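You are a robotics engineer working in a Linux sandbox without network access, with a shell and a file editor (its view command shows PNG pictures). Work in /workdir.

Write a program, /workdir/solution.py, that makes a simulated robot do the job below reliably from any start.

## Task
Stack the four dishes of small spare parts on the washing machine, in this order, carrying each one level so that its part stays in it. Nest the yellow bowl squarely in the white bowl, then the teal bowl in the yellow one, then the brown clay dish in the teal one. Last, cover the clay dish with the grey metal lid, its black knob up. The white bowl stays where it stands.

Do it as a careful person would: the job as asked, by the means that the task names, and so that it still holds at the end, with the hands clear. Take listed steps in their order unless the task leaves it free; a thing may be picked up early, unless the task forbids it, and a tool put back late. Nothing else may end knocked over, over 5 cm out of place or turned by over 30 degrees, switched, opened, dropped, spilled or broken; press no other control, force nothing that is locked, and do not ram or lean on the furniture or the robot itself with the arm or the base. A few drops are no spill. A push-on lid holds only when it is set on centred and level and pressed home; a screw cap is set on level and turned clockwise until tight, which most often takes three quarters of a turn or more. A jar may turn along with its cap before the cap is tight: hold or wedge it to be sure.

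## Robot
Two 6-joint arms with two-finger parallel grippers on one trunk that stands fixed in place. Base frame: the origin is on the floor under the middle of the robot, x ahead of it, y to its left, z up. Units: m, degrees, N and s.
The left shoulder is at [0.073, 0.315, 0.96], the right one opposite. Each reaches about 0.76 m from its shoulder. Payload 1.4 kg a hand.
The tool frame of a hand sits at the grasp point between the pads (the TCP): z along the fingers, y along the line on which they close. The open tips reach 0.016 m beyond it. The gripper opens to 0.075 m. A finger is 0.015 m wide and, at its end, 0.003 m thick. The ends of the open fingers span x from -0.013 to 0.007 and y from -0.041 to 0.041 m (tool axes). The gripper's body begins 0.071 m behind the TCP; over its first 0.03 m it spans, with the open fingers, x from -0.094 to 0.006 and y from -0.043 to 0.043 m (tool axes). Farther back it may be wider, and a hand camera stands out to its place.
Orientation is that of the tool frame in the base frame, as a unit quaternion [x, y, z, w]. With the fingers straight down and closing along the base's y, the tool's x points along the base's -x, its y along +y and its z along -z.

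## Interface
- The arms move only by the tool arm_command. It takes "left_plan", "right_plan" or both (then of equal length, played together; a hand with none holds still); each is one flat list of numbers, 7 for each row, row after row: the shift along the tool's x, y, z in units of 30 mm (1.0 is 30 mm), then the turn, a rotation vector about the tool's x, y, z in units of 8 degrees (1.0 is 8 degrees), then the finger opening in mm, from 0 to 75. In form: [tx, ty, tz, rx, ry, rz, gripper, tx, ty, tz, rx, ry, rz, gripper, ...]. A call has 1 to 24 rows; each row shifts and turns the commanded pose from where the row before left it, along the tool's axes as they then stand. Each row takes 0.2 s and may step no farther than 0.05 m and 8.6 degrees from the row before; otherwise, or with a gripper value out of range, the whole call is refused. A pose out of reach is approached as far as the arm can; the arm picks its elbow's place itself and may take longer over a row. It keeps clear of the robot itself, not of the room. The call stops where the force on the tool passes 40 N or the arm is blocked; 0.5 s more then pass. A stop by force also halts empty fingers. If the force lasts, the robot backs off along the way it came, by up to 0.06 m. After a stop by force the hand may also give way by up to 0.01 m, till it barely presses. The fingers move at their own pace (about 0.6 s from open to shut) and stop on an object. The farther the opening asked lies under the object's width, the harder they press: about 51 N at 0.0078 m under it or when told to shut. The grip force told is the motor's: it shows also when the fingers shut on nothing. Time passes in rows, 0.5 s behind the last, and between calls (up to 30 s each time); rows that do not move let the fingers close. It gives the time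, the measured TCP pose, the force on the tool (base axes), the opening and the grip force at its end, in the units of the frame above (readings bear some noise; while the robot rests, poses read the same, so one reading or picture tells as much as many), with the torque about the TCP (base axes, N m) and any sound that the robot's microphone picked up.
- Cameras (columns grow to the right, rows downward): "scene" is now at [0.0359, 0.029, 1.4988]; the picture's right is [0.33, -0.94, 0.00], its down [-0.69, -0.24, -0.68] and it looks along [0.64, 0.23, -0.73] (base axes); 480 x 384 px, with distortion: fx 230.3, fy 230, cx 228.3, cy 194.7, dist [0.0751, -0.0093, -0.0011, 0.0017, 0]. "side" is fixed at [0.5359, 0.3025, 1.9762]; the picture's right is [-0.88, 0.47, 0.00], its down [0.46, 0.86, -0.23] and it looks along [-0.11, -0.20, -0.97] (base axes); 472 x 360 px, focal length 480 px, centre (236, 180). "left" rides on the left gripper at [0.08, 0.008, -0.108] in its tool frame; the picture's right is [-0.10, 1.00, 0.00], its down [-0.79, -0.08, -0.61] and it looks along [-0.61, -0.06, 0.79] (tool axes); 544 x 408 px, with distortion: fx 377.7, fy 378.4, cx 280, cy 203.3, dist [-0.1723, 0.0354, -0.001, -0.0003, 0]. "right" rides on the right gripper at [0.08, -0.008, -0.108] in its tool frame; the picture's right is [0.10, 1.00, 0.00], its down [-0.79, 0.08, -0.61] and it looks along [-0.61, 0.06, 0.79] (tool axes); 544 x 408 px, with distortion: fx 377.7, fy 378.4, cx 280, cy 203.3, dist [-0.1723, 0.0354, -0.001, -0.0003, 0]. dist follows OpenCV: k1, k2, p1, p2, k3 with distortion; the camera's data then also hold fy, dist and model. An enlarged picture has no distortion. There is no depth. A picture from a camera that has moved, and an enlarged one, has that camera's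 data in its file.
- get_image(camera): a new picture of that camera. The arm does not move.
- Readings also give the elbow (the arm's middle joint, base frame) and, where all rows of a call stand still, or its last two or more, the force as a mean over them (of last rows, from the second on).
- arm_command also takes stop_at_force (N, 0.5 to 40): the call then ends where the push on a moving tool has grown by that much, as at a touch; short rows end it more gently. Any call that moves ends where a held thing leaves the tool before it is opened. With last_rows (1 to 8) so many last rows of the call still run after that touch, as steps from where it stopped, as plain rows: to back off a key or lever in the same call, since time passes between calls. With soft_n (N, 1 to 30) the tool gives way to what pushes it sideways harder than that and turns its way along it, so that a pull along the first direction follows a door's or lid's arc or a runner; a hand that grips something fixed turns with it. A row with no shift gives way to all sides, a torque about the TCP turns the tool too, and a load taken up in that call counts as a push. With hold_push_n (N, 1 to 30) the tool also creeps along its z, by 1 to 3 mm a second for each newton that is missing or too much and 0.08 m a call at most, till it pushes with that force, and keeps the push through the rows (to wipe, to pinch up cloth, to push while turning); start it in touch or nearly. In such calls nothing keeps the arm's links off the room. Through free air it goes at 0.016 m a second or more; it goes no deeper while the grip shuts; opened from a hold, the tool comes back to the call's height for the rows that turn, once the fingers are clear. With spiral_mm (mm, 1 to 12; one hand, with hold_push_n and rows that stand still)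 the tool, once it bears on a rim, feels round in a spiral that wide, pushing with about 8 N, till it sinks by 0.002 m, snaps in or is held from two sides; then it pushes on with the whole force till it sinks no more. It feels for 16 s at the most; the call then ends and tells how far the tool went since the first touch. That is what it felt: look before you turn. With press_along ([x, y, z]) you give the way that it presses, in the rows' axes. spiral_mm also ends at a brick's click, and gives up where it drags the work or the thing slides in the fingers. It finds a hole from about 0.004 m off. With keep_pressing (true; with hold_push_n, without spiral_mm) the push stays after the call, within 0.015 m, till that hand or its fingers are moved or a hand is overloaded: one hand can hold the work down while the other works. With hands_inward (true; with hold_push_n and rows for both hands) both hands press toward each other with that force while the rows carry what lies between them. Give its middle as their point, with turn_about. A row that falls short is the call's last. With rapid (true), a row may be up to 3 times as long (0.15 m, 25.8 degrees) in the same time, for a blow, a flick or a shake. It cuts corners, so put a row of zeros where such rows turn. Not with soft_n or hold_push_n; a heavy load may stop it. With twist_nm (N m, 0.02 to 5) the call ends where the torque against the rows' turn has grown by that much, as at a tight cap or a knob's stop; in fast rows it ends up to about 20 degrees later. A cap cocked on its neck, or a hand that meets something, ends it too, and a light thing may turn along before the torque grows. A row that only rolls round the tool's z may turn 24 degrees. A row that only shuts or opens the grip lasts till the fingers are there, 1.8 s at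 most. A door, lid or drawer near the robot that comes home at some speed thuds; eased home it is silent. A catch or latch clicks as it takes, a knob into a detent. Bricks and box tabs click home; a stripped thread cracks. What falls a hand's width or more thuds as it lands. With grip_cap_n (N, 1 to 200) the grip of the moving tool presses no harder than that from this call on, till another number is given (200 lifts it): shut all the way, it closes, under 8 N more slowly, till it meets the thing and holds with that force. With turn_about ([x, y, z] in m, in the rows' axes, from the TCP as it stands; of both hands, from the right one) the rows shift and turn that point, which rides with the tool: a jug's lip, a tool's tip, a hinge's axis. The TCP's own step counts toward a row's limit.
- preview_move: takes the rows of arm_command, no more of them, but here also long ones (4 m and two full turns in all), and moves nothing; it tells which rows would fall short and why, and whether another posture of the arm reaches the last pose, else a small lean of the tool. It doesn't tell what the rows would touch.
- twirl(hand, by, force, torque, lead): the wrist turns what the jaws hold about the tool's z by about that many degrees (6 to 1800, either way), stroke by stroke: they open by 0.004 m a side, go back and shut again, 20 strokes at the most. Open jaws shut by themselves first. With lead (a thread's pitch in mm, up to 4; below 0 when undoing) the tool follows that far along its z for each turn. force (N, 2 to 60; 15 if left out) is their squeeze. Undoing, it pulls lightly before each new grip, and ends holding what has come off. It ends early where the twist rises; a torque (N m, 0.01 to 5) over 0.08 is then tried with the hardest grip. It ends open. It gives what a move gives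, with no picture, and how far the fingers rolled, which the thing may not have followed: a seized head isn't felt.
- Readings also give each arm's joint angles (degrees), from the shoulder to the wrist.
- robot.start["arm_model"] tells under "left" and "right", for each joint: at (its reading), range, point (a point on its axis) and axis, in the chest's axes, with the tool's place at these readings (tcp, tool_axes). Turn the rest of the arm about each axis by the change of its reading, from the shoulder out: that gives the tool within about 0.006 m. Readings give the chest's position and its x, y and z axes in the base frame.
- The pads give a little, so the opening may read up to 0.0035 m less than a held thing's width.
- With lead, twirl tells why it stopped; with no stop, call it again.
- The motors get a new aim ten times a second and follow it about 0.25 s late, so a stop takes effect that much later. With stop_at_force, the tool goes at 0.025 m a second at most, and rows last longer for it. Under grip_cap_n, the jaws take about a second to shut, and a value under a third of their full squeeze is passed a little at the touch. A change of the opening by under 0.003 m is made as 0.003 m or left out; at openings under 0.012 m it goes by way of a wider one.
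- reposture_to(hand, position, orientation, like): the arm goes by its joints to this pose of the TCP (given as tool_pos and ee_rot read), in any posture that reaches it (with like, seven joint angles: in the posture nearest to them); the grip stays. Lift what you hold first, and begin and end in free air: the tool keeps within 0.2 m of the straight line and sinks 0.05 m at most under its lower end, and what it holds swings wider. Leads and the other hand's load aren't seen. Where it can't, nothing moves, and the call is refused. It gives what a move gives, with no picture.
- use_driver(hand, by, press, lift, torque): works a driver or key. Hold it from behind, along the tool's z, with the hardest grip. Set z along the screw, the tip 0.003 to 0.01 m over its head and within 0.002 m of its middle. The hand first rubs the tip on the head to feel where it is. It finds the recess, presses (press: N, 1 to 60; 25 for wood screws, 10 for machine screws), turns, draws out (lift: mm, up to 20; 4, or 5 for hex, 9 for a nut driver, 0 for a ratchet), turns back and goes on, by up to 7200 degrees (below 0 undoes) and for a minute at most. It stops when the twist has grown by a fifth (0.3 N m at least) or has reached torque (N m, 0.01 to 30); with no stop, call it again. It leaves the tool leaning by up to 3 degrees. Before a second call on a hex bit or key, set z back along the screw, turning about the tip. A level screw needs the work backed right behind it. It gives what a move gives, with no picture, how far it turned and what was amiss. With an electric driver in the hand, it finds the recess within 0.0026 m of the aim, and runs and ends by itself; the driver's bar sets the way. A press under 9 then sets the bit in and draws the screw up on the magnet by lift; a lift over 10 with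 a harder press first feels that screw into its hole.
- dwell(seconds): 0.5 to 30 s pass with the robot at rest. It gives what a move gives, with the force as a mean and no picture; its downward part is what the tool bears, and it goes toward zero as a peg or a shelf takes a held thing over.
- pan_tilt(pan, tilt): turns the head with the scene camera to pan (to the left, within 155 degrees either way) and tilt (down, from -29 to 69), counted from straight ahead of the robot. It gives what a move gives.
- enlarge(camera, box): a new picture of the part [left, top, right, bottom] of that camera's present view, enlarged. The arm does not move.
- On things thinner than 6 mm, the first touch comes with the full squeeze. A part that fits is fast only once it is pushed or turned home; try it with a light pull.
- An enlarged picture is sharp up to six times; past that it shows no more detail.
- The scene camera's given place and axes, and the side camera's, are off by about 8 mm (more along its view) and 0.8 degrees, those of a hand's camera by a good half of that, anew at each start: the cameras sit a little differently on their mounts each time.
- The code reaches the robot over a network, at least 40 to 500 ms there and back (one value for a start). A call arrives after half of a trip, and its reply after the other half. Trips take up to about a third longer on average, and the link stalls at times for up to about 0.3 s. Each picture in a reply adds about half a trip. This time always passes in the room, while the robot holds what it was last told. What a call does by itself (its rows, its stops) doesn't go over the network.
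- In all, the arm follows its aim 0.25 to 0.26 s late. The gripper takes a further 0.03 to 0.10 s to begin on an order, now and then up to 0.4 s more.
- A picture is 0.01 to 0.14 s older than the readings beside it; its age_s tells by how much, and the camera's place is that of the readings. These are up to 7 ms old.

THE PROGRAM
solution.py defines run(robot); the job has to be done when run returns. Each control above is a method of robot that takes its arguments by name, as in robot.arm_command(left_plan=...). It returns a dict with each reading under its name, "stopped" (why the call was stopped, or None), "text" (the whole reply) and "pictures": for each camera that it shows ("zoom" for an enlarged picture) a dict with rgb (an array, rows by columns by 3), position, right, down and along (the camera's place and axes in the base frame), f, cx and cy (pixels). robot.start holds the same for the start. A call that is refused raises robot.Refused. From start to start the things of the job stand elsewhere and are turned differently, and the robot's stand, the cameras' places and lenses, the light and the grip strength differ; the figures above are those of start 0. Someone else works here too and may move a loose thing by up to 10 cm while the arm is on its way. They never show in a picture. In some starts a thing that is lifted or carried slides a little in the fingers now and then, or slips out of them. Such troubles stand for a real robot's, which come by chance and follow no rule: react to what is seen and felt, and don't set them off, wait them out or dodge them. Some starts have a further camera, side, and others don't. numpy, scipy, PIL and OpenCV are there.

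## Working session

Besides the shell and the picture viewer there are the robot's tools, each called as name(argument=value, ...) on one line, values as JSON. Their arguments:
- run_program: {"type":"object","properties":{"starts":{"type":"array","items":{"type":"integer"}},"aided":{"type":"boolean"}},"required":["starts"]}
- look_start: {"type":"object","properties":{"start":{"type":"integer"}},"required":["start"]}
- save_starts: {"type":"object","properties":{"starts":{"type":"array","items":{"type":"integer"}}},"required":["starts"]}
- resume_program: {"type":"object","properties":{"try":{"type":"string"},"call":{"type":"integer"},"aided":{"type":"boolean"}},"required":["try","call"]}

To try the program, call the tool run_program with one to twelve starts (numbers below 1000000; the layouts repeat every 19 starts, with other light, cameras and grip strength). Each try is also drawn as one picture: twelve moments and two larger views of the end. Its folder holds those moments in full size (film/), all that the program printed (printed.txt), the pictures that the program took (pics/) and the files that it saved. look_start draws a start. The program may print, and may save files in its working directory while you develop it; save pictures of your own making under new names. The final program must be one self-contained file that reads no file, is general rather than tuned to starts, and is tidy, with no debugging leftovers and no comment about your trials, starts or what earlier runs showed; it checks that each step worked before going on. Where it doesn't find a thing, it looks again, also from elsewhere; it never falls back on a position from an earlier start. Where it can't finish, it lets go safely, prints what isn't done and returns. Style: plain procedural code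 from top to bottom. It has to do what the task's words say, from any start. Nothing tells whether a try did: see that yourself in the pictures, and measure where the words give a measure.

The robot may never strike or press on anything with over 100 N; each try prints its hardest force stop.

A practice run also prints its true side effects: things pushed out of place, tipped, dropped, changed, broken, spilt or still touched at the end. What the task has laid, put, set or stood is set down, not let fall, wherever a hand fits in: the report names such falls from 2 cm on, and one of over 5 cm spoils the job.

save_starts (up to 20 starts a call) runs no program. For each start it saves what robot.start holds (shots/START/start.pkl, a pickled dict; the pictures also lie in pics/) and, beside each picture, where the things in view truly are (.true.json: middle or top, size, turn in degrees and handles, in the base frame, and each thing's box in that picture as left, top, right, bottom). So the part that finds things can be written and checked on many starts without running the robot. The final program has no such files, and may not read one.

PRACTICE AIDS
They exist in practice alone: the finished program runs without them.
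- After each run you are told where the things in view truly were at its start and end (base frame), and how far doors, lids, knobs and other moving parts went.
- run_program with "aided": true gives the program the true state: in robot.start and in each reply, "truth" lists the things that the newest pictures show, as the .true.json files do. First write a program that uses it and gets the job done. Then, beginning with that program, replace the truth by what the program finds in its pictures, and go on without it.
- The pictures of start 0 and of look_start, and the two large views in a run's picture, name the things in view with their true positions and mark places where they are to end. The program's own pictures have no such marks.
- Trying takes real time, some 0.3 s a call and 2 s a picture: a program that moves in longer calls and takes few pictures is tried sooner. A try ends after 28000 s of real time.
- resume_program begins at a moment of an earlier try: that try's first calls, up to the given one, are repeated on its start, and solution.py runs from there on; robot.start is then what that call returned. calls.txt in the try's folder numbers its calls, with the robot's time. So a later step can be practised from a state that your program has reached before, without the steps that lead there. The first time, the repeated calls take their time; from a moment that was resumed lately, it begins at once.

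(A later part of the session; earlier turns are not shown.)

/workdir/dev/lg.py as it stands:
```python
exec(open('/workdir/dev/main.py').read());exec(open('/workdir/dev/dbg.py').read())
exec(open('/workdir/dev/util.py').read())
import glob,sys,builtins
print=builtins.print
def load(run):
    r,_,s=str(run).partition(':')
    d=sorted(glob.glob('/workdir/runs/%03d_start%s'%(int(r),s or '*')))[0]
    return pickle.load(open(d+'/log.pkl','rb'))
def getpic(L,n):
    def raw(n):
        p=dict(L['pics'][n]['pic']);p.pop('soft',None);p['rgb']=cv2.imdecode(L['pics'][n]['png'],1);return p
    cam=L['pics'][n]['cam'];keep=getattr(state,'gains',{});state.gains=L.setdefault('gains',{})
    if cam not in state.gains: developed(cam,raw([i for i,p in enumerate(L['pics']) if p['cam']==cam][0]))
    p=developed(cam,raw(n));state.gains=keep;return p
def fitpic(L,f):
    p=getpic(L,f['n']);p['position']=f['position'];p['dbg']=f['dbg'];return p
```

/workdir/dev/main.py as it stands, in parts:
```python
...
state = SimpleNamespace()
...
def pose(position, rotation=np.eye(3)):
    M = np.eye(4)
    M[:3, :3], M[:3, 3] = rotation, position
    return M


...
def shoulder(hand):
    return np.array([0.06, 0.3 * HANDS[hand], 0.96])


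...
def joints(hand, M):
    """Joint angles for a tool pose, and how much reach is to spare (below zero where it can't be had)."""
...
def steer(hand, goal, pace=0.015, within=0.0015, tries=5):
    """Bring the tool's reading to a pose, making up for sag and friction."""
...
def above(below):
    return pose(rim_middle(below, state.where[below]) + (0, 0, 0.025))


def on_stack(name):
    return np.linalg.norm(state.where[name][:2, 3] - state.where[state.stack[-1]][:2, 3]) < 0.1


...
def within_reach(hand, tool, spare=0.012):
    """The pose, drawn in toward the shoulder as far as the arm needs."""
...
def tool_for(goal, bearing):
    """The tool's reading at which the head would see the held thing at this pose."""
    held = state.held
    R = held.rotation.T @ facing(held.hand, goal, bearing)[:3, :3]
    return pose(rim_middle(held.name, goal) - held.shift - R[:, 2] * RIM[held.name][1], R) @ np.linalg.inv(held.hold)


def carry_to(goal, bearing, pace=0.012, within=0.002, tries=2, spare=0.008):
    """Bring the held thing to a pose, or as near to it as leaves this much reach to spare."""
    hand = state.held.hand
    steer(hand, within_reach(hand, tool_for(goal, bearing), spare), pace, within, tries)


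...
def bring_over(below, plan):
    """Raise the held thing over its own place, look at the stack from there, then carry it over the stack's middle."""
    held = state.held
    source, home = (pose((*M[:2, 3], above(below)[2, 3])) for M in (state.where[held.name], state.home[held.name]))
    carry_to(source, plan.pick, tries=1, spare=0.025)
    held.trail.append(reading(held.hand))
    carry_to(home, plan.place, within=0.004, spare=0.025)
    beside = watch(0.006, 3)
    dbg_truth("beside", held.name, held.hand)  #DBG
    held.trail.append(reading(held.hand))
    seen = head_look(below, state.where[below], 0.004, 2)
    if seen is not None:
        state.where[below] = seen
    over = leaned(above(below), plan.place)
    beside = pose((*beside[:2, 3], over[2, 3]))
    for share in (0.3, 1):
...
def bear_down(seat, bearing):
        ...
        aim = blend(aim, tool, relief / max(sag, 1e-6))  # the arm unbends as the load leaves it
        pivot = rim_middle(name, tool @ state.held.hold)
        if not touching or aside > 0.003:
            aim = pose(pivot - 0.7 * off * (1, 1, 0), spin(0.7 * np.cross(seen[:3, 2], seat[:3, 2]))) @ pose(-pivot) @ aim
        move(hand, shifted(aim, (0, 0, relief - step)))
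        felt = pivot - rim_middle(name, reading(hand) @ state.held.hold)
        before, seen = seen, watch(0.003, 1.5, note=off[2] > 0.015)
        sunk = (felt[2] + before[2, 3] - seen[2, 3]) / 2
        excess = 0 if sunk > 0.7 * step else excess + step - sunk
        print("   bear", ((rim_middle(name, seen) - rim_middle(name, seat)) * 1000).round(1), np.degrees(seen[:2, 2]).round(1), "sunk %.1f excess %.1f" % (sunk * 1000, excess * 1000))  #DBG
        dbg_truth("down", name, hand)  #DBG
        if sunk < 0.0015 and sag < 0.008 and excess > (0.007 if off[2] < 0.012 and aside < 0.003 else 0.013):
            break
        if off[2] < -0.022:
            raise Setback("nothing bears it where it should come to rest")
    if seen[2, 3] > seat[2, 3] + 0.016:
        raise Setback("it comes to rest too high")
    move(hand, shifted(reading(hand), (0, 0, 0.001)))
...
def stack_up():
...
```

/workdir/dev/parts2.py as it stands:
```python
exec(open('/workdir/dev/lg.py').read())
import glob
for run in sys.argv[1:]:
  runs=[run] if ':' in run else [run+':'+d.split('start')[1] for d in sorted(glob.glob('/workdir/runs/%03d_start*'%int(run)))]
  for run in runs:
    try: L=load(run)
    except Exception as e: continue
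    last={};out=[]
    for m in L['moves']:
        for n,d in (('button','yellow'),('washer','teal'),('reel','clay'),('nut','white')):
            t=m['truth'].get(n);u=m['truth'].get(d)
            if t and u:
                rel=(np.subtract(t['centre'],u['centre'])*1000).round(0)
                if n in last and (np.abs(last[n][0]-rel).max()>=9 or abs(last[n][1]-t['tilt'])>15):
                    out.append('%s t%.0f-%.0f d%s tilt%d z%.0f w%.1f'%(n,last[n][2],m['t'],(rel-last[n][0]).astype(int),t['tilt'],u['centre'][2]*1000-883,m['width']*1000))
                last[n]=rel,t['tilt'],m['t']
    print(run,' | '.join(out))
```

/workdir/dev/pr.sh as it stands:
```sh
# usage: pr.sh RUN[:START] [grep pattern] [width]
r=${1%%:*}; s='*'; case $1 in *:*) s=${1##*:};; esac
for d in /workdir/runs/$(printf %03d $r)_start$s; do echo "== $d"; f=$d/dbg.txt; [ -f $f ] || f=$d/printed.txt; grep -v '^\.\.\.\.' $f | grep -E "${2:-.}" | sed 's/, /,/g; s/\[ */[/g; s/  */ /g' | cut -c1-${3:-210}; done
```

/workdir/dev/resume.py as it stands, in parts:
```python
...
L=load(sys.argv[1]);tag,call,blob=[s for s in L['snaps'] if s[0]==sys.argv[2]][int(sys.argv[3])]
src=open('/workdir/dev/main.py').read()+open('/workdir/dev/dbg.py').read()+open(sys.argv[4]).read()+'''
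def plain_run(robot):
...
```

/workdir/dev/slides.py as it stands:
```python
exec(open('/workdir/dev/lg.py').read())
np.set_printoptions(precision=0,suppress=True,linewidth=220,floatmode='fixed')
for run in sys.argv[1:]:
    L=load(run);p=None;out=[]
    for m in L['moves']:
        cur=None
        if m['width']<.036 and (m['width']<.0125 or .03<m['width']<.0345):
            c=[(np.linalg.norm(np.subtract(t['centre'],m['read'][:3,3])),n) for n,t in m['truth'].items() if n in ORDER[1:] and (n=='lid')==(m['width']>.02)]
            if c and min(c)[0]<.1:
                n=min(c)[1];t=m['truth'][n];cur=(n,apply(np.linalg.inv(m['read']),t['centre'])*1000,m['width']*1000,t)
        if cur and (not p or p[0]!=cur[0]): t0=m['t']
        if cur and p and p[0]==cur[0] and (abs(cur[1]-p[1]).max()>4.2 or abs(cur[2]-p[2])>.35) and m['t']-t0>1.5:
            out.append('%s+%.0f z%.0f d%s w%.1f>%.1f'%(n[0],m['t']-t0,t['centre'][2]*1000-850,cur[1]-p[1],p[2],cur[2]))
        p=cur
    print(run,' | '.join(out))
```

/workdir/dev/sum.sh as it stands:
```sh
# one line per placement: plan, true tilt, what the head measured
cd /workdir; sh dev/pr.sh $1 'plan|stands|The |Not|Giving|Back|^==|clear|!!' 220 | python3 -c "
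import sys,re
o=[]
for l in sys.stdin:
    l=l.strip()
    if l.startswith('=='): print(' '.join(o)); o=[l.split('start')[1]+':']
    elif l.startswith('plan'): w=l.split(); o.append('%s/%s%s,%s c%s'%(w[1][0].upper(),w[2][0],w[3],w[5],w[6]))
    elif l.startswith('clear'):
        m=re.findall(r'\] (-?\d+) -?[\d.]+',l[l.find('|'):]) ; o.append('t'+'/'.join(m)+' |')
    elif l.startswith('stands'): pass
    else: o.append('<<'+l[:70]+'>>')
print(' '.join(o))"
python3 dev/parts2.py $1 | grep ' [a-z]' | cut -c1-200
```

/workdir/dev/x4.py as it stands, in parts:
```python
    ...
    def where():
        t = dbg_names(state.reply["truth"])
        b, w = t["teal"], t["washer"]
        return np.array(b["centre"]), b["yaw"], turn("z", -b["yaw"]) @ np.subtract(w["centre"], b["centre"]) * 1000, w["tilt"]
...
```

```bash
cd /workdir && python3 dev/slides.py $(ls -d runs/0{24,25,26,28,33,35}_start* | sed 's/runs\/0*//; s/_start/:/') 2>&1 | awk 'NF>1' | cut -c1-330
```

```text
24:38 t+11 z138 d[-1.  1.  4.] w5.8>5.4 | l+15 z187 d[ 2. -2.  1.] w32.3>30.6 | c+2 z110 d[ 6.  0. 10.] w10.9>10.9
24:39 y+5 z76 d[5. 1. 9.] w2.5>2.6 | t+7 z94 d[ 2. -2.  3.] w5.6>4.8 | l+7 z132 d[-1. -5. -0.] w32.4>32.4
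24:40 l+13 z187 d[-0.  1. -1.] w33.0>32.6 | l+20 z186 d[ 1.  0. -0.] w32.6>33.0 | l+21 z182 d[0. 1. 0.] w33.0>32.6
24:41 l+8 z126 d[-1. -5. -0.] w32.9>32.9
24:46 y+17 z124 d[ 0.  5. -0.] w2.6>2.6
24:47 t+7 z79 d[ 1. -4.  7.] w6.5>5.3 | c+3 z31 d[ 0. -2.  7.] w7.7>5.8 | l+8 z112 d[-2. -4.  1.] w32.4>32.4
24:49 t+4 z35 d[17.  1. 21.] w4.4>2.0
25:49 y+14 z119 d[4. 2. 5.] w2.4>2.4 | t+40 z136 d[-4.  5.  2.] w2.4>2.4
25:50 t+2 z34 d[ 0. -0.  0.] w6.7>6.0
25:51 y+18 z117 d[ 3. -2.  7.] w2.5>2.2
25:52 l+7 z109 d[-2. -5.  1.] w32.8>32.8
25:54 l+7 z122 d[-2. -5. -1.] w32.7>32.7
25:58 c+2 z28 d[-2. -2.  3.] w7.1>5.9 | l+7 z115 d[-1. -5. -1.] w32.9>32.9 | l+19 z202 d[0. 2. 0.] w32.9>32.5
25:60 t+6 z47 d[ 0. -0.  1.] w5.8>4.3 | t+19 z158 d[ 1.  2. -2.] w4.2>2.6 | c+24 z132 d[ 4. -1.  6.] w4.4>4.3
26:49 t+19 z148 d[-1. -1.  5.] w7.2>6.6
26:55 y+2 z37 d[-3. -1. -2.] w6.8>6.2 | t+17 z138 d[-0. -2.  6.] w3.4>2.5 | c+3 z32 d[-0.  1. -0.] w4.7>4.3 | c+14 z165 d[ 3. -0.  5.] w4.3>4.3
26:60 c+6 z30 d[10.  4. 12.] w4.4>4.0 | c+26 z133 d[5. 3. 4.] w3.9>3.9
26:61 t+20 z143 d[ 3. -0.  5.] w2.5>2.5 | t+22 z100 d[4. 0. 5.] w2.5>2.5 | c+2 z28 d[ 0. -0. -0.] w4.7>4.3 | l+10 z188 d[-1. -2. -0.] w32.9>32.5
26:66 t+16 z144 d[-0. -3.  2.] w7.0>5.9 | l+9 z194 d[-1. -5.  3.] w32.4>32.4
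26:68 t+8 z156 d[-3. -0.  3.] w6.7>6.0
26:73 c+10 z163 d[-1. -2.  3.] w10.3>9.9
28:61 c+2 z28 d[ 0. -0. -0.] w4.7>4.3 | c+11 z157 d[2. 2. 5.] w4.3>4.3
28:63 y+3 z54 d[-1.  1.  3.] w4.0>3.2 | l+12 z193 d[ 1. -2. -0.] w32.3>31.8
28:64 y+2 z35 d[-2. -1. -1.] w6.7>5.9 | t+18 z154 d[-0.  4.  0.] w7.4>7.2
28:65 y+13 z126 d[-0.  6. -0.] w2.5>2.5 | c+18 z169 d[-2.  5. -1.] w4.3>4.3 | l+13 z190 d[ 8. -5. -5.] w32.8>32.8
28:67 t+16 z148 d[-4. -0.  2.] w6.2>5.7
28:70 y+13 z121 d[ 0. -5.  1.] w2.6>2.6
28:72 c+10 z171 d[2. 1. 5.] w4.3>4.3
28:75 y+3 z33 d[13.  2. 18.] w5.5>1.7 | y+4 z42 d[-20.  -8. -15.] w1.7>1.9 | y+5 z45 d[-9. -3. -8.] w1.9>0.0 | y+7 z44 d[ 2. -3. -0.] w0.0>10.9 | y+8 z40 d[ 7.  3. 14.] w10.9>10.9 | t+16 z142 d[5. 0. 5.] w2.3>2.3 | c+9 z167 d[ 1. -1.  1.] w8.8>8.0
33:76 t+15 z149 d[3. 4. 2.] w5.8>4.6
33:77 l+10 z203 d[-2. -5.  0.] w32.9>32.9
33:79 t+2 z34 d[-0.  0. -0.] w7.0>6.2 | l+10 z202 d[ 1. -5. -0.] w32.8>32.5 | l+18 z208 d[ 3.  2. -1.] w32.5>30.8
33:80 t+3 z45 d[-0. -1. -0.] w4.7>4.3
35:87 t+10 z145 d[-1. -1.  5.] w3.6>2.5 | t+23 z136 d[ 5. -2.  5.] w2.5>2.5
35:88 t+9 z138 d[-4. -2.  5.] w6.6>6.2 | c+17 z156 d[2. 3. 5.] w4.3>4.3 | l+5 z37 d[-0. -2. -1.] w32.8>32.4
35:93 c+10 z184 d[-4.  3.  2.] w10.3>10.3 | c+18 z186 d[-3.  1.  2.] w10.3>9.5
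```

View /workdir/runs/034_start87/film.png

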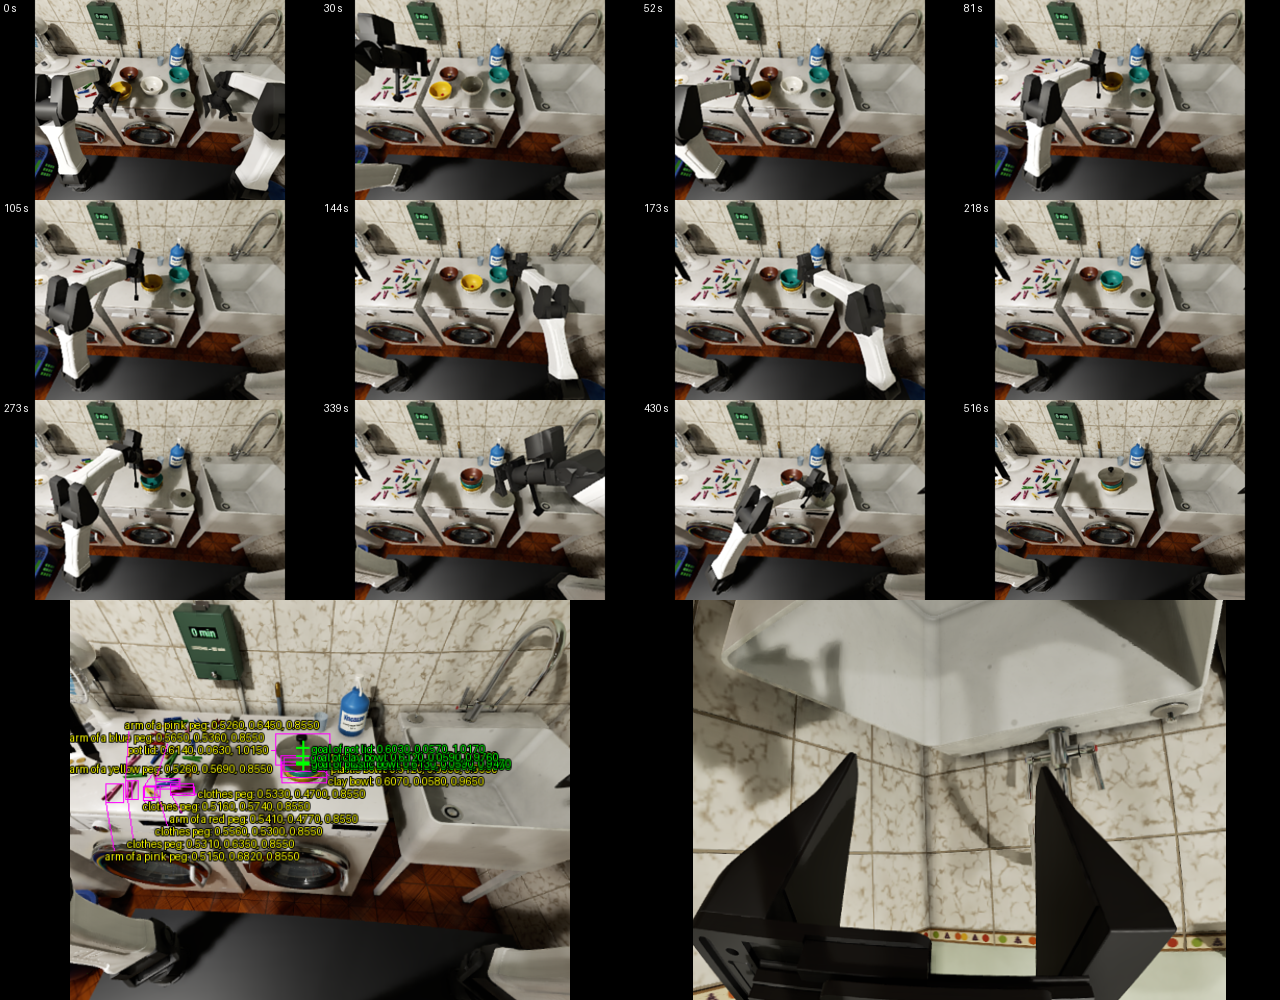

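```bash
cd /workdir && sh dev/sum.sh 35; for s in 87 93; do ls runs/034_start$s/pics/*.png | sed 's/.*\///; s/.png//; s/_zoom/z/; s/_left/L/; s/_right/R/' | tr '\n' ' '; echo; done
```

```text
87: Y/l120,45 c0.4 t-1/1 | T/r-100,60 c6.8 t1/1 | C/l120,50 c1.7 t3/3 | L/l90,55 c3.8 t4/4 |
88: Y/l120,40 c0.3 <<!! t 52.6 stopped stopped in row 10 (left hand): the held thing left t>> <<!! t 52.6 heard thud>> <<The yellow bowl: it slipped out of the fingers.>> Y/l140,40 c0.5 t-1/0 | T/r-140,50 c1.0 t0/0 | C/l120,40 c0.5 t1/0 | L/l90,50 c0.7 <<!! t 395.5 stopped stopped in row 7 (left hand): the held thing left t>> <<The lid: it slipped out of the fingers.>> L/l105,50 c0.9 <<!! t 459.2 stopped stopped in row 10 (left hand): the held thing left >> <<The lid: it slipped out of the fingers.>> L/l120,50 c1.2 t1/1 | <<Not done: the part of the yellow bowl doesn't show in it.>>
91: Y/l120,40 c0.3 t-1/1 | T/r-130,40 c0.3 t1/1 | C/l130,40 c1.1 t1/1 | L/r-90,50 c0.9 t1/1 | <<!! jump lid t 91.9 94.1 [0.5 -0.197 0.873] [0.488 -0.131 0.873] tool 0>>
93: Y/l120,40 c0.3 t-1/2 | T/r140,65 c7.5 t2/4 | C/l130,45 c1.4 t2/2 | L/l90,50 c0.7 t2/2 |
35:88 button t49-53 d[ 11 199  -5] tilt0 z0 w0.0 | button t105-107 d[  2  -1 -13] tilt0 z14 w2.3 | button t107-111 d[ -5  -1 -78] tilt0 z92 w2.3 | button t114-118 d[-16  63   4] tilt0 z91 w2.3 | butto
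35:91 washer t101-102 d[9 4 1] tilt5 z5 w5.4
000L 000R 000_scene 000_side 005L 010R 011z 012z 013z 014z 015z 017z 018z 019z 020z 021z 026L 032L 035L 038L 044z 047z 048z 052z 055z 059z 061z 064z 066z 068z 071z 073z 075z 078z 080z 093z 094z 095z 096z 097z 102R 106R 108R 115z 120z 121z 125z 127z 131z 133z 135z 137z 140z 142z 144z 146z 148z 161z 162z 163z 165z 170L 174L 177L 182L 189z 192z 193z 197z 200z 203z 205z 207z 209z 212z 214z 216z 218z 220z 222z 224z 226z 229z 231z 233z 244z 245z 251R 254R 256R 263z 285z 286z 287z 292L 295L 298L 304z 306z 307z 311z 314z 317z 319z 321z 323z 325z 328z 330z 332z 334z 336z 338z 340z 342z 353z 
000L 000R 000_scene 000_side 005L 010R 011z 012z 013z 014z 015z 016z 017z 018z 019z 020z 025L 030L 033L 036L 041z 043z 044z 048z 052z 055z 058z 060z 062z 064z 066z 069z 071z 073z 075z 077z 090z 091z 092z 093z 094z 100R 104R 107R 112z 117z 118z 122z 125z 127z 129z 157z 158z 159z 160z 161z 166R 170R 174R 178z 182z 183z 186z 189z 191z 193z 195z 197z 199z 201z 203z 205z 207z 210z 212z 224z 225z 226z 227z 232L 237L 241L 247z 251z 252z 255z 258z 261z 263z 266z 268z 270z 272z 274z 276z 278z 280z 282z 284z 286z 288z 299z 300z 301z 307L 309L 312L 318z 322z 323z 326z 329z 332z 334z 336z 338z 340z 342z 344z 346z 348z 350z 361z 
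```

```bash
cd /workdir && sh dev/pr.sh 35:87 "" 175 | awk '/plan clay/,0' | grep -v "^   over\|way\|touch\|before close\|closed\|lifted" | cut -c1-175 | tail -75 | grep -v " down " 
```

```text
 fit 79 scene clay d [-0.2 -0.2 -0.6] tilt [-0.3 0.3] m 0.66 c 1 dbt 1.6 err [-2. -1. 13.]
 bear [0.3 -0.9 3.7] [-0.3 0.3] sunk 0.6 excess 3.4
 fit 80 scene clay d [-0.6 -0.3 0.6] tilt [-0.4 0.6] m 0.67 c 1 dbt 1.6 err [-3. -1. 14.]
 bear [-0.6 -0.7 4.3] [-0.4 0.6] sunk 0.0 excess 7.4
 fit 81 scene clay d [-0.4 -0.3 0.7] tilt [-0.4 0.6] m 0.67 c 1 dbt 1.6 err [-3. -2. 14.]
 bear [-0.4 -0.6 4.1] [-0.4 0.6] sunk 0.2 excess 11.2
 fit 82 scene clay d [-0.2 0. 1. ] tilt [-0.4 0.6] m 0.67 c 1 dbt 1.6 err [-3. -1. 14.]
 bear [-0.5 -0.6 4.1] [-0.4 0.6] sunk 0.2 excess 15.0
 fit 83 scene clay d [-0.1 0.2 1.2] tilt [-0.4 0.7] m 0.68 c 1 dbt 1.6 err [-3. -2. 13.]
 bear [-0.5 -0.5 3.9] [-0.4 0.7] sunk 0.3 excess 18.8
 fit 84 scene clay d [0.7 1.9 1.8] tilt [-0.4 0.7] m 0.67 c 1 dbt 1.6 err [-3. -2. 13.]
 bear [-0.4 -0.4 3.7] [-0.4 0.7] sunk 0.6 excess 22.2
 fit 85 scene clay d [0.7 1.7 1.9] tilt [-0.4 0.7] m 0.67 c 1 dbt 1.6 err [-3. -1. 13.]
 bear [-0.4 -0.5 3.5] [-0.4 0.7] sunk 0.2 excess 26.0
 seated t 316.5 w 0.0043 55.7 F [-5.0,3.0,-2.2] lag [-0. -1. -1.] | teal [0.614,0.065,0.933] 3 76.0 | clay [0.611,0.063,0.969] 1 72.0 | part [0. 0.] 1
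 clear t 335.6 w 0.0749 0.0 F [-2.2,-1.5,-4.4] lag [1. 0. -2.] | teal [0.614,0.065,0.933] 3 76.0 | clay [0.61,0.064,0.967] 3 72.0
 fit 86 scene clay d [0.2 -0.5 1.2] tilt [3.4 0.6] m 0.81 c 1 dbt 1.3 err [-2. -2. 13.]
 stands? clay [0.2 -0.5 1.2] [3.4 0.6]
 fit 88 scene lid d [0. -0. -0.] tilt [0.2 0.3] m 0.89 c 1 dbt 1.3 err [-4. -2. 16.]
snap begin lid call 216
plan lid left 90 90 55 3.8
 fit 89 left lid d [3.9 -13.5 3.8] tilt [-1.7 3.8] m 0.79 c 1 dbt 0.7 err [-0. -14. 20.]
 fit 90 left lid d [-2.1 1.1 -1.9] tilt [-1.7 3.8] m 0.71 c 1 dbt 0.4 err [-2. -13. 18.]
 fit 91 left lid d [-1.1 0.5 -1.9] tilt [-1.7 3.8] m 0.59 c 1 dbt 0.3 err [-4. -13. 16.]
 fit 92 scene lid d [1.1 -0.6 -3.8] tilt [-0.5 0.5] m 0.37 c 1 dbt 2.4 err [-2. -3. 14.]
 fit 93 scene lid d [-1.7 -1.5 1.9] tilt [0.3 -0.1] m 0.49 c 1 dbt 1.5 err [-3. -1. 15.]
 beside t 375.9 w 0.0324 27.9 F [2.6,-1.8,-2.9] lag [0. -0. -10.] | clay [0.61,0.064,0.967] 3 72.0 | lid [0.498,-0.105,1.041] 1 91.0
 fit 94 scene clay d [0.8 0.3 0.3] tilt [2.5 0.5] m 0.10 c 0 dbt 3.7 err [-1. -1. 13.]
 fit 94 scene clay d [-15.3 -2.5 -16.9] tilt [-2.3 0.3] m 0.24 c 0 dbt 6.4 err [-15. -4. -4.]
 fit 95 scene lid d [-5.1 -6.4 0.9] tilt [0.1 1.5] m 0.47 c 1 dbt 1.9 err [-4. -1. 13.]
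 over [-5. -7.4 6.5] 1.5
 fit 96 scene lid d [-0.7 1.1 0.5] tilt [0.9 -0.2] m 0.47 c 1 dbt 2.0 err [-5. -2. 14.]
 over [-2.4 1.1 -3.8] 0.9
 fit 96 scene clay d [-0.7 -0.1 1.3] tilt [3. 0.6] m 0.40 c 0 dbt 2.2 err [-3. -2. 14.]
snap over lid call 240
 fit 97 scene lid d [-0.2 -1. -1.3] tilt [0.9 1.6] m 0.49 c 1 dbt 1.9 err [-5. -2. 13.]
 fit 98 scene lid d [-0.3 0.2 0.1] tilt [1. 1.7] m 0.51 c 1 dbt 1.6 err [-4. -2. 14.]
 bear [2.1 -0.8 32.1] [1. 1.7] sunk -8.5 excess 12.5
 fit 99 scene lid d [-0.2 0.1 0.7] tilt [2.2 1.2] m 0.52 c 1 dbt 1.6 err [-4. -1. 14.]
 bear [0.2 -0.2 21.3] [2.2 1.2] sunk 11.2 excess 0.0
 fit 100 scene lid d [0.1 -0. 1. ] tilt [2.6 1.1] m 0.53 c 1 dbt 1.7 err [-4. -1. 13.]
 bear [1.1 -0.1 22.8] [2.6 1.1] sunk -1.0 excess 5.0
 fit 101 scene lid d [-0.3 0.2 -0.3] tilt [3.6 0.7] m 0.54 c 1 dbt 1.7 err [-5. -2. 14.]
 bear [-0.4 0.6 17.3] [3.6 0.7] sunk 5.3 excess 0.0
 fit 102 scene lid d [0.1 0.5 -1.1] tilt [4.1 0.5] m 0.52 c 1 dbt 1.7 err [-5. -2. 13.]
 bear [-0.7 0.8 6.6] [4.1 0.5] sunk 10.2 excess 0.0
 fit 103 scene lid d [0.4 0.3 -0.3] tilt [3.7 0.6] m 0.49 c 1 dbt 1.7 err [-4. -1. 14.]
 bear [-0. 0.8 3.2] [3.7 0.6] sunk 3.3 excess 0.0
 fit 104 scene lid d [1. 0.9 1.2] tilt [4.1 0.8] m 0.48 c 1 dbt 1.7 err [-4. -2. 14.]
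 bear [1.3 0.5 1.3] [4.1 0.8] sunk 2.6 excess 1.4
 fit 105 scene lid d [1.7 2. 0.6] tilt [3.5 0.9] m 0.45 c 1 dbt 1.8 err [-3. -1. 14.]
 bear [1.8 1.2 1.2] [3.5 0.9] sunk -0.1 excess 5.5
 fit 106 scene lid d [1. 1.7 1.2] tilt [3.1 0.6] m 0.47 c 1 dbt 1.7 err [-5. -2. 13.]
 bear [0.4 1.3 0.7] [3.1 0.6] sunk 0.8 excess 8.7
 seated t 414.6 w 0.0324 28.0 F [-13.6,5.2,-6.1] lag [0. 1. -2.] | clay [0.609,0.064,0.967] 4 72.0 | lid [0.615,0.066,1.018] 4 110.0
 clear t 433.5 w 0.0749 0.0 F [0.9,0.8,2.8] lag [1. 2. -2.] | clay [0.609,0.064,0.967] 4 72.0 | lid [0.615,0.066,1.017] 4 110.0
 fit 107 scene lid d [-0.8 1.4 1.2] tilt [4. 0.6] m 0.81 c 1 dbt 1.4 err [-5. -2. 15.]
 stands? lid [-0.8 1.4 1.2] [4. 0.6]
Done: the dishes are stacked and covered.
```

```bash
cd /workdir && python3 - <<'E'
s=open('dev/main.py').read()
def rep(a,b):
    global s
    assert s.count(a)==1,a
    s=s.replace(a,b)
rep('''    carry_to(home, plan.place, within=0.004, spare=0.025)
''','''    aside = within_reach(held.hand, tool_for(home, plan.place), 0.025)
    if joints(held.hand, aside)[1] > 0.02:
        steer(held.hand, aside, 0.012, 0.004, 2)
''')
rep("excess + step - sunk\n","excess + step - max(sunk, -0.001)\n")
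open('dev/main.py','w').write(s)
E
cat dev/resume.py; cat dev/x30.py | head -30; sh dev/pr.sh 35:87 snap
```

```text
# usage: resume.py RUN:START TAG INDEX EXPFILE   (EXPFILE defines exp(plan))
exec(open('/workdir/dev/lg.py').read())
import base64,zlib
L=load(sys.argv[1]);tag,call,blob=[s for s in L['snaps'] if s[0]==sys.argv[2]][int(sys.argv[3])]
src=open('/workdir/dev/main.py').read()+open('/workdir/dev/dbg.py').read()+open(sys.argv[4]).read()+'''
def plain_run(robot):
    import base64, zlib
    keep, plan = pickle.loads(zlib.decompress(base64.b64decode(%r)))
    vars(state).update(keep)
    state.robot, state.reply = robot, robot.start
    CALLS[0] = %d
    if "left_tool_pos" not in state.reply:
        state.reply = robot.dwell(seconds=0.5)
    exp(plan)
'''%(base64.b64encode(zlib.compress(blob)),call)
open('/workdir/solution.py','w').write(src)
print('call',call,[(s[0],s[1]) for s in L['snaps']])
import numpy as np
from scipy.spatial.transform import Rotation
def show(tag, r):
    t = {x["name"]: x for x in r.get("truth", [])}
    w = t.get("tap washer")
    b = [x for x in r.get("truth", []) if x["name"] == "plastic bowl" and x["centre"][1] < -0.03]
    c = b and b[0]
    print(tag, r["time_s"], r["right_grip_width"], r["right_finger_force"], c and (np.round(np.subtract(r["right_tool_pos"], c["centre"]) * 1000), c["centre"][2], c["tilt"], c["yaw"]), c and w and (np.round(np.subtract(w["centre"], c["centre"]) * 1000), w["tilt"]), r["stopped"])
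def run(robot):
    r = robot.arm_command(right_plan=[0, 0, 0, 0, 0, 0, 0] * 3, grip_cap_n=CAP)
    show("still", r)
    R = Rotation.from_quat(r["right_ee_rot"]).as_matrix()
    d = R.T @ np.array([0, 0, 0.008]) / 0.03
    for k in range(12):
        r = robot.arm_command(right_plan=[*map(float, d), 0, 0, 0, 0])
        show("move", r)
        if r["stopped"]: break
== /workdir/runs/035_start87
snap begin yellow call 18
snap over yellow call 44
snap begin teal call 77
snap over teal call 101
snap begin clay call 146
snap over clay call 172
snap begin lid call 216
snap over lid call 240
```

```bash
cd /workdir && cat > dev/x5.py <<'E'
def exp(plan):
    state.stack.pop()
    state.tried += [("clay", "left", b) for b in (-160, -140, -120, -100, 100, 120, 140, 160)] * 8
    stack_up()
E
python3 dev/resume.py 35:87 "begin lid" 0 dev/x5.py
```

```text
call 216 [('begin yellow', 18), ('over yellow', 44), ('begin teal', 77), ('over teal', 101), ('begin clay', 146), ('over clay', 172), ('begin lid', 216), ('over lid', 240)]
```

resume_program(try="035_start87", call=216, aided=true)

```text
start 87: the program ran to its end; ended at 648 s after 195 calls; force stops 0; side effects: none; picture: runs/036_start87/film.png
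truly, at the start (base frame, m): plastic bowl middle [0.55, 0.26, 0.883], turned 90.0 degrees; breakfast bowl top [0.61, 0.06, 0.855], turned 90.0 degrees; plastic bowl middle [0.73, -0.13, 0.883], turned 90.0 degrees; mill bowl top [0.55, 0.26, 0.855], turned 90.0 degrees; clay bowl middle [0.73, 0.24, 0.878], turned 90.0 degrees; fruit bowl top [0.73, -0.13, 0.855], turned 90.0 degrees; pot lid middle [0.55, -0.15, 0.873], turned 90.0 degrees; coat button middle [0.55, 0.26, 0.857], turned 90.0 degrees; washing machine soap drawer middle [0.537, 0.266, 0.77], slid to 0.0 (shut 0.0, open 0.2); washing machine start button middle [0.454, -0.175, 0.76], slid to -0.0 (shut 0.0, open 0.002); tumble dryer start button middle [0.434, 0.465, 0.76], slid to -0.0 (shut 0.0, open 0.002); clothes peg middle [0.533, 0.47, 0.855], turned 121.0 degrees; arm of a red peg middle [0.541, 0.477, 0.855], turned to -0.0 degrees (shut 0.0, open 22.0); washing machine program dial middle [0.446, 0.085, 0.776], turned to -0.0 degrees (shut 0.0, open 315.0); washing machine power button middle [0.454, -0.07, 0.76], slid to -0.0 (shut 0.0, open 0.002); clothes peg middle [0.556, 0.53, 0.855], turned 113.0 degrees
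truly, at the end (base frame, m): plastic bowl middle [0.616, 0.061, 0.905], turned 69.0 degrees; breakfast bowl top [0.615, 0.061, 0.855], turned 90.0 degrees; plastic bowl middle [0.615, 0.062, 0.932], turned 69.0 degrees; mill bowl top [0.617, 0.062, 0.877], turned 69.0 degrees; clay bowl middle [0.611, 0.063, 0.969], turned 46.0 degrees; fruit bowl top [0.616, 0.062, 0.904], turned 69.0 degrees; pot lid middle [0.614, 0.058, 1.02], turned 110.0 degrees; clothes peg middle [0.516, 0.574, 0.855], turned 53.0 degrees; arm of a yellow peg middle [0.526, 0.569, 0.855], turned to -0.0 degrees (shut 0.0, open 22.0); clothes peg middle [0.533, 0.47, 0.855], turned 121.0 degrees; arm of a red peg middle [0.541, 0.477, 0.855], turned to -0.0 degrees (shut 0.0, open 22.0); clothes peg middle [0.556, 0.53, 0.855], turned 113.0 degrees; arm of a blue peg middle [0.565, 0.536, 0.855], turned to -0.0 degrees (shut 0.0, open 22.0); clothes peg middle [0.531, 0.635, 0.855], turned -164.0 degrees; arm of a pink peg middle [0.526, 0.645, 0.855], turned to -0.0 degrees (shut 0.0, open 22.0); arm of a pink peg middle [0.515, 0.682, 0.855], turned to -0.0 degrees (shut 0.0, open 22.0)
truly, parts that move: washing machine soap drawer slides from 0 (shut) to 200 (open) mm: 0 at the start, 0 to 0 on the way, 0 at the end; washing machine start button slides from 0 (shut) to 2 (open) mm: -0 at the start, -0 to -0 on the way, -0 at the end; tumble dryer start button slides from 0 (shut) to 2 (open) mm: -0 at the start, -0 to -0 on the way, -0 at the end; arm of a red peg turns from 0 (shut) to 22 (open) degrees: -0 at the start, -0 to -0 on the way, -0 at the end; washing machine program dial turns from 0 (shut) to 315 (open) degrees: -0 at the start, -0 to -0 on the way, -0 at the end; washing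 machine power button slides from 0 (shut) to 2 (open) mm: -0 at the start, -0 to -0 on the way, -0 at the end; arm of a yellow peg turns from 0 (shut) to 22 (open) degrees: -0 at the start, -0 to -0 on the way, -0 at the end; arm of a blue peg turns from 0 (shut) to 22 (open) degrees: -0 at the start, -0 to -0 on the way, -0 at the end
```

```bash
cd /workdir && sh dev/pr.sh 36 "plan|closed|lifted|beside|way|over|bear|seated|clear|stands|!!|The " 175 | cut -c1-175
```

```text
== /workdir/runs/036_start87
plan clay right -130 -130 65 3.6
 closed t 369.7 w 0.0043 55.9 F [-5.5,-3.8,-0.6] lag [0. 5. 0.] | teal [0.619,0.064,0.933] 3 69.0 | clay [0.614,0.064,0.967] 5 64.0 | part [-1. -1.] 5
 lifted t 374.5 w 0.0043 55.8 F [8.0,6.2,-0.7] lag [-6. -2. -35.] | teal [0.616,0.062,0.933] 2 70.0 | clay [0.612,0.06,0.968] 7 64.0 | part [-2. 0.] 7
 beside t 377.8 w 0.0043 56.3 F [7.6,4.0,-1.2] lag [-4. -4. -40.] | teal [0.616,0.062,0.933] 1 70.0 | clay [0.613,0.06,1.011] 1 63.0 | part [-1. -1.] 1
 way t 380.5 w 0.0043 56.3 F [9.8,6.2,-0.2] lag [-4. -4. -42.] | teal [0.616,0.062,0.933] 1 70.0 | clay [0.612,0.061,1.015] 0 63.0 | part [-1. 0.] 0
 way t 381.9 w 0.0043 56.2 F [7.0,4.8,0.2] lag [-3. -4. -40.] | teal [0.616,0.062,0.933] 1 70.0 | clay [0.61,0.063,1.017] 0 64.0 | part [-1. 0.] 0
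 over [1.1 -1.1 -1.2] 0.4
snap over clay call 240
 bear [-2. 2.8 27.2] [-1. -0.] sunk -0.4 excess 2.4
 bear [-0.7 -1.1 21.4] [0.3 0.7] sunk 5.9 excess 0.0
 bear [-0.9 -1.3 18. ] [0.5 0.4] sunk 3.3 excess 0.0
 bear [0.3 -0.4 15.1] [0.1 -0.1] sunk 2.7 excess 1.3
 bear [0.3 -0.7 7.3] [0.1 -0. ] sunk 7.5 excess 0.0
 bear [1.5 -0.2 5.8] [-0.3 -0.2] sunk 1.3 excess 2.7
 bear [1.8 -0.3 3.5] [-0.3 -0.3] sunk 2.5 excess 4.2
 bear [1.4 -0.6 2.6] [-0.2 -0.2] sunk 1.2 excess 7.0
 bear [-0.1 -1. 3.5] [-0.1 -0.2] sunk -0.3 excess 11.2
 bear [-0. -0.9 3.5] [-0.2 -0.4] sunk 0.2 excess 15.0
 bear [-0.3 -0.9 3.7] [-0.2 -0.4] sunk 0.2 excess 18.8
 bear [-0.1 -1. 3.3] [-0.1 -0.5] sunk 0.5 excess 22.3
 bear [-0.4 -1.1 3.4] [-0. -0.5] sunk -0.1 excess 26.4
 bear [0.2 -1. 3. ] [-0.1 -0.7] sunk 0.7 excess 29.7
 bear [0.5 -1. 2.8] [-0.1 -0.7] sunk 0.3 excess 33.5
 seated t 420.0 w 0.0043 56.6 F [-1.7,-1.2,0.3] lag [0. -0. -1.] | teal [0.617,0.062,0.934] 6 70.0 | clay [0.61,0.064,0.968] 1 63.0 | part [-1. 0.] 1
 clear t 442.4 w 0.0749 0.0 F [-1.7,3.6,-3.5] lag [-0. 0. -3.] | teal [0.616,0.062,0.932] 1 70.0 | clay [0.611,0.064,0.967] 5 63.0
 stands? clay [4. -1.1 0.9] [5.4 -1. ]
plan clay right 130 120 65 2.9
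 closed t 476.6 w 0.009 38.9 F [12.2,5.1,2.0] lag [2. 0. -5.] | teal [0.614,0.061,0.933] 3 69.0 | clay [0.608,0.063,0.967] 6 62.0 | part [1. -1.] 6
 lifted t 481.8 w 0.009 39.5 F [8.3,5.0,-0.1] lag [-6. -4. -26.] | teal [0.615,0.062,0.932] 2 69.0 | clay [0.605,0.065,0.973] 7 61.0 | part [1. -1.] 7
 beside t 484.6 w 0.009 39.1 F [-0.7,-0.3,-5.4] lag [-4. -3. -39.] | teal [0.615,0.062,0.932] 2 69.0 | clay [0.613,0.066,1.001] 1 61.0 | part [2. -1.] 1
 way t 488.4 w 0.009 39.2 F [2.5,0.3,-3.2] lag [-5. -4. -42.] | teal [0.615,0.062,0.932] 2 69.0 | clay [0.612,0.066,1.013] 1 52.0 | part [1. -2.] 1
 way t 489.8 w 0.009 39.6 F [7.5,4.3,-1.1] lag [-4. -3. -41.] | teal [0.615,0.062,0.932] 2 69.0 | clay [0.612,0.067,1.013] 1 51.0 | part [1. -1.] 1
 over [-0.2 1.7 -3. ] 0.3
snap over clay call 312
 bear [0.1 1.9 25.9] [-0.4 -0.1] sunk 1.0 excess 1.0
 bear [-1.3 0.1 17.8] [0.4 0.1] sunk 7.9 excess 0.0
 bear [-0.3 -0.9 15.8] [0.3 -0.1] sunk 2.3 excess 1.7
 bear [0.5 -1.6 12. ] [-0.2 -0.1] sunk 3.9 excess 0.0
 bear [0.6 -2.9 9.1] [0. 0.2] sunk 2.5 excess 1.5
 bear [0.6 -2.3 7. ] [-0.1 -0.1] sunk 1.2 excess 4.3
 bear [0.8 -2.1 5.8] [-0.1 -1.5] sunk 1.4 excess 6.9
 bear [0.9 -2. 5.4] [-0.2 -1.5] sunk 0.6 excess 10.3
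 bear [1.3 -1.9 4.4] [-0.1 -1.3] sunk 0.9 excess 13.4
 bear [1.1 -1.9 4.4] [-0.1 -1.4] sunk 0.2 excess 17.2
 bear [1.5 -1.7 3.9] [-0.2 -1.2] sunk 0.5 excess 20.7
 bear [1.2 -1.7 4. ] [-0.4 -1.3] sunk 0.0 excess 24.7
 bear [1.2 -1.6 4. ] [-0.4 -1.2] sunk 0.2 excess 28.5
 bear [0.7 -1.7 4.2] [-0.6 -1.2] sunk 0.2 excess 32.3
 bear [1.4 -1.6 3.7] [-0.7 -1.1] sunk 0.6 excess 35.7
 seated t 529.8 w 0.0058 52.2 F [1.6,0.5,1.4] lag [0. 0. -1.] | teal [0.615,0.062,0.932] 2 69.0 | clay [0.61,0.063,0.97] 2 47.0 | part [2. -1.] 2
 clear t 551.7 w 0.0749 0.0 F [-1.9,2.6,-3.0] lag [-1. -0. -2.] | teal [0.615,0.062,0.932] 2 69.0 | clay [0.611,0.063,0.969] 5 46.0
 stands? clay [1.8 -3.5 3.4] [2.7 -4.4]
plan lid left 90 90 55 6.9
 closed t 580.9 w 0.0324 28.2 F [-0.5,0.2,0.9] lag [-0. -2. 1.] | clay [0.611,0.063,0.969] 5 46.0 | lid [0.55,-0.15,0.873] 0 90.0
 lifted t 584.2 w 0.0324 27.1 F [7.9,-6.5,-1.8] lag [-1. 2. -9.] | clay [0.611,0.063,0.969] 5 46.0 | lid [0.55,-0.149,0.889] 0 91.0
 beside t 590.6 w 0.0324 27.9 F [0.4,-0.5,-3.7] lag [0. -1. -11.] | clay [0.611,0.063,0.969] 5 46.0 | lid [0.496,-0.103,1.043] 0 91.0
 way t 595.2 w 0.0324 27.4 F [2.6,-2.7,-0.8] lag [-0. 1. -10.] | clay [0.611,0.063,0.969] 5 46.0 | lid [0.528,-0.055,1.044] 1 96.0
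 way t 600.0 w 0.0324 27.3 F [4.2,-2.2,2.7] lag [-2. 0. -5.] | clay [0.611,0.063,0.969] 5 46.0 | lid [0.608,0.055,1.05] 1 110.0
 over [-6.5 -7. 5.3] 1.4
 over [0.2 -1. 2.2] 1.1
snap over lid call 380
 bear [1.5 0.9 25.4] [0.4 -3.6] sunk -4.7 excess 3.0
 bear [-0.1 0.7 24.1] [0.8 -3.8] sunk 1.6 excess 5.4
 bear [-1.4 1.1 16.9] [1.6 -4.1] sunk 7.4 excess 0.0
 bear [0.2 0.3 17.4] [1.7 -4.2] sunk -0.4 excess 4.4
 bear [-1.7 0.7 10.1] [2.9 -4.7] sunk 7.6 excess 0.0
 bear [-0.3 0.3 1.7] [3.8 -4.6] sunk 7.7 excess 0.0
 bear [1. -0.9 1.1] [2.5 -4.2] sunk 0.5 excess 3.5
 bear [0.6 -1. 1. ] [2.7 -4.3] sunk 0.9 excess 6.6
 bear [0.4 -1.1 0.9] [2.9 -4.3] sunk 0.3 excess 10.3
 seated t 627.3 w 0.0324 27.4 F [-10.6,4.1,-4.8] lag [-0. -0. -1.] | clay [0.611,0.063,0.969] 6 46.0 | lid [0.614,0.058,1.02] 6 110.0
 clear t 646.9 w 0.0749 0.1 F [-2.0,-2.6,-2.9] lag [2. -2. -2.] | clay [0.611,0.063,0.969] 6 46.0 | lid [0.614,0.058,1.02] 6 110.0
 stands? lid [-1.6 -1.1 1.5] [3.1 -4.6]
```

```bash
cd /workdir && python3 - <<'E'
s=open('dev/main.py').read()
def rep(a,b):
    global s
    assert s.count(a)==1,a
    s=s.replace(a,b)
rep('''    """Raise the held thing over its own place, look at the stack from there, then carry it over the stack's middle."""
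    held = state.held
    source, home = (pose((*M[:2, 3], above(below)[2, 3])) for M in (state.where[held.name], state.home[held.name]))
''','''    """Raise the held thing, look at the stack with the thing beside it, then carry it over the stack's middle."""
    held = state.held
    free = [state.home[name] for name in state.stack[1:] if on_stack(held.name)] + [state.home[held.name]]
    nearest = min(free, key=lambda M: np.linalg.norm(M[:3, 3] - shoulder(held.hand)))
    source, home = (pose((*M[:2, 3], above(below)[2, 3])) for M in (state.where[held.name], nearest))
''')
open('dev/main.py','w').write(s)
E
python3 dev/resume.py 35:87 "begin lid" 0 dev/x5.py >/dev/null
```

```text
(no output)
```

resume_program(try="035_start87", call=216, aided=true)

```text
start 87: the program ran to its end; ended at 560 s after 132 calls; force stops 0; side effects: none; picture: runs/037_start87/film.png
truly, at the start (base frame, m): plastic bowl middle [0.55, 0.26, 0.883], turned 90.0 degrees; breakfast bowl top [0.61, 0.06, 0.855], turned 90.0 degrees; plastic bowl middle [0.73, -0.13, 0.883], turned 90.0 degrees; mill bowl top [0.55, 0.26, 0.855], turned 90.0 degrees; clay bowl middle [0.73, 0.24, 0.878], turned 90.0 degrees; fruit bowl top [0.73, -0.13, 0.855], turned 90.0 degrees; pot lid middle [0.55, -0.15, 0.873], turned 90.0 degrees; coat button middle [0.55, 0.26, 0.857], turned 90.0 degrees; washing machine soap drawer middle [0.537, 0.266, 0.77], slid to 0.0 (shut 0.0, open 0.2); washing machine start button middle [0.454, -0.175, 0.76], slid to -0.0 (shut 0.0, open 0.002); tumble dryer start button middle [0.434, 0.465, 0.76], slid to -0.0 (shut 0.0, open 0.002); clothes peg middle [0.533, 0.47, 0.855], turned 121.0 degrees; arm of a red peg middle [0.541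, 0.477, 0.855], turned to -0.0 degrees (shut 0.0, open 22.0); washing machine program dial middle [0.446, 0.085, 0.776], turned to -0.0 degrees (shut 0.0, open 315.0); washing machine power button middle [0.454, -0.07, 0.76], slid to -0.0 (shut 0.0, open 0.002); clothes peg middle [0.556, 0.53, 0.855], turned 113.0 degrees
truly, at the end (base frame, m): plastic bowl middle [0.615, 0.061, 0.906], turned 69.0 degrees; plastic bowl middle [0.615, 0.061, 0.933], turned 69.0 degrees; clay bowl middle [0.61, 0.061, 0.967], turned 63.0 degrees; pot lid middle [0.617, 0.061, 1.017], turned 110.0 degrees; clothes peg middle [0.516, 0.574, 0.855], turned 53.0 degrees; arm of a yellow peg middle [0.526, 0.569, 0.855], turned to -0.0 degrees (shut 0.0, open 22.0); clothes peg middle [0.533, 0.47, 0.855], turned 121.0 degrees; arm of a red peg middle [0.541, 0.477, 0.855], turned to -0.0 degrees (shut 0.0, open 22.0); clothes peg middle [0.556, 0.53, 0.855], turned 113.0 degrees; arm of a blue peg middle [0.565, 0.536, 0.855], turned to -0.0 degrees (shut 0.0, open 22.0); clothes peg middle [0.531, 0.635, 0.855], turned -164.0 degrees; arm of a pink peg middle [0.526, 0.645, 0.855], turned to -0.0 degrees (shut 0.0, open 22.0); arm of a pink peg middle [0.515, 0.682, 0.855], turned to -0.0 degrees (shut 0.0, open 22.0); clothes peg middle [0.515, 0.693, 0.855], turned -10.0 degrees; clothes peg middle [0.6, 0.595, 0.855], turned 41.0 degrees; arm of a pink peg middle [0.609, 0.589, 0.855], turned to -0.0 degrees (shut 0.0, open 22.0)
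truly, parts that move: washing machine soap drawer slides from 0 (shut) to 200 (open) mm: 0 at the start, 0 to 0 on the way, 0 at the end; washing machine start button slides from 0 (shut) to 2 (open) mm: -0 at the start, -0 to -0 on the way, -0 at the end; tumble dryer start button slides from 0 (shut) to 2 (open) mm: -0 at the start, -0 to -0 on the way, -0 at the end; arm of a red peg turns from 0 (shut) to 22 (open) degrees: -0 at the start, -0 to -0 on the way, -0 at the end; washing machine program dial turns from 0 (shut) to 315 (open) degrees: -0 at the start, -0 to -0 on the way, -0 at the end; washing machine power button slides from 0 (shut) to 2 (open) mm: -0 at the start, -0 to -0 on the way, -0 at the end; arm of a yellow peg turns from 0 (shut) to 22 (open) degrees: -0 at the start, -0 to -0 on the way, -0 at the end; arm of a blue peg turns from 0 (shut) to 22 (open) degrees: -0 at the start, -0 to -0 on the way, -0 at the end
```

```bash
cd /workdir && sh dev/pr.sh 37 "plan|closed|lifted|beside|scene teal|seated|clear|stands|!!|The " 175 | cut -c1-175
```

```text
== /workdir/runs/037_start87
plan clay right -130 -130 65 3.6
 closed t 368.6 w 0.0043 55.8 F [-4.9,-2.5,-0.5] lag [0. 5. 1.] | clay [0.615,0.064,0.967] 5 64.0 | part [-1. -1.] 5
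 lifted t 373.6 w 0.0043 55.7 F [-6.0,-4.6,-5.5] lag [-7. -5. -30.] | clay [0.612,0.06,0.973] 7 65.0 | part [-1. -1.] 7
 beside t 385.3 w 0.0043 56.4 F [-15.4,-3.6,-7.2] lag [-6. -2. -32.] | teal [0.615,0.061,0.932] 1 69.0 | clay [0.718,-0.126,1.022] 2 45.0 | part [0. 0.] 2
 fit 5 scene teal d [2.2 -3.9 0.1] tilt [-0.6 0.7] m 0.91 c 1 dbt 1.6 err [-4. -2. 13.]
 fit 8 scene teal d [-0.3 -0.1 0.6] tilt [-0.6 0.7] m 0.27 c 1 dbt 2.0 err [-5. -2. 13.]
 seated t 444.8 w 0.0043 56.0 F [-1.2,-0.1,1.8] lag [0. -0. -1.] | clay [0.612,0.061,0.968] 1 63.0 | part [-1. 0.] 1
 clear t 467.6 w 0.0749 0.1 F [-0.8,1.2,-0.4] lag [1. 0. -3.] | clay [0.611,0.061,0.967] 3 63.0
 stands? clay [-0.7 0.1 1.6] [3.5 -0.7]
plan lid left 90 90 55 5.0
 closed t 496.6 w 0.0324 26.6 F [-4.8,3.0,0.2] lag [-0. -2. 1.] | clay [0.611,0.061,0.967] 3 63.0 | lid [0.551,-0.149,0.873] 0 90.0
 lifted t 501.3 w 0.0324 27.1 F [0.2,-0.4,-0.2] lag [-2. 2. -13.] | clay [0.611,0.061,0.967] 3 63.0 | lid [0.548,-0.148,0.881] 1 91.0
 beside t 509.2 w 0.0324 26.9 F [6.3,-5.6,2.5] lag [-1. -0. -11.] | clay [0.611,0.061,0.967] 3 63.0 | lid [0.497,-0.104,1.042] 0 91.0
 seated t 539.9 w 0.0324 27.2 F [-6.5,1.8,-3.2] lag [0. 0. -1.] | clay [0.61,0.061,0.967] 3 63.0 | lid [0.616,0.061,1.018] 3 110.0
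 clear t 558.8 w 0.0745 0.1 F [-1.9,-1.4,-3.1] lag [-0. 1. -3.] | clay [0.61,0.061,0.967] 4 63.0 | lid [0.617,0.061,1.017] 4 110.0
 stands? lid [0.9 0.4 0.7] [3.6 -0.8]
```

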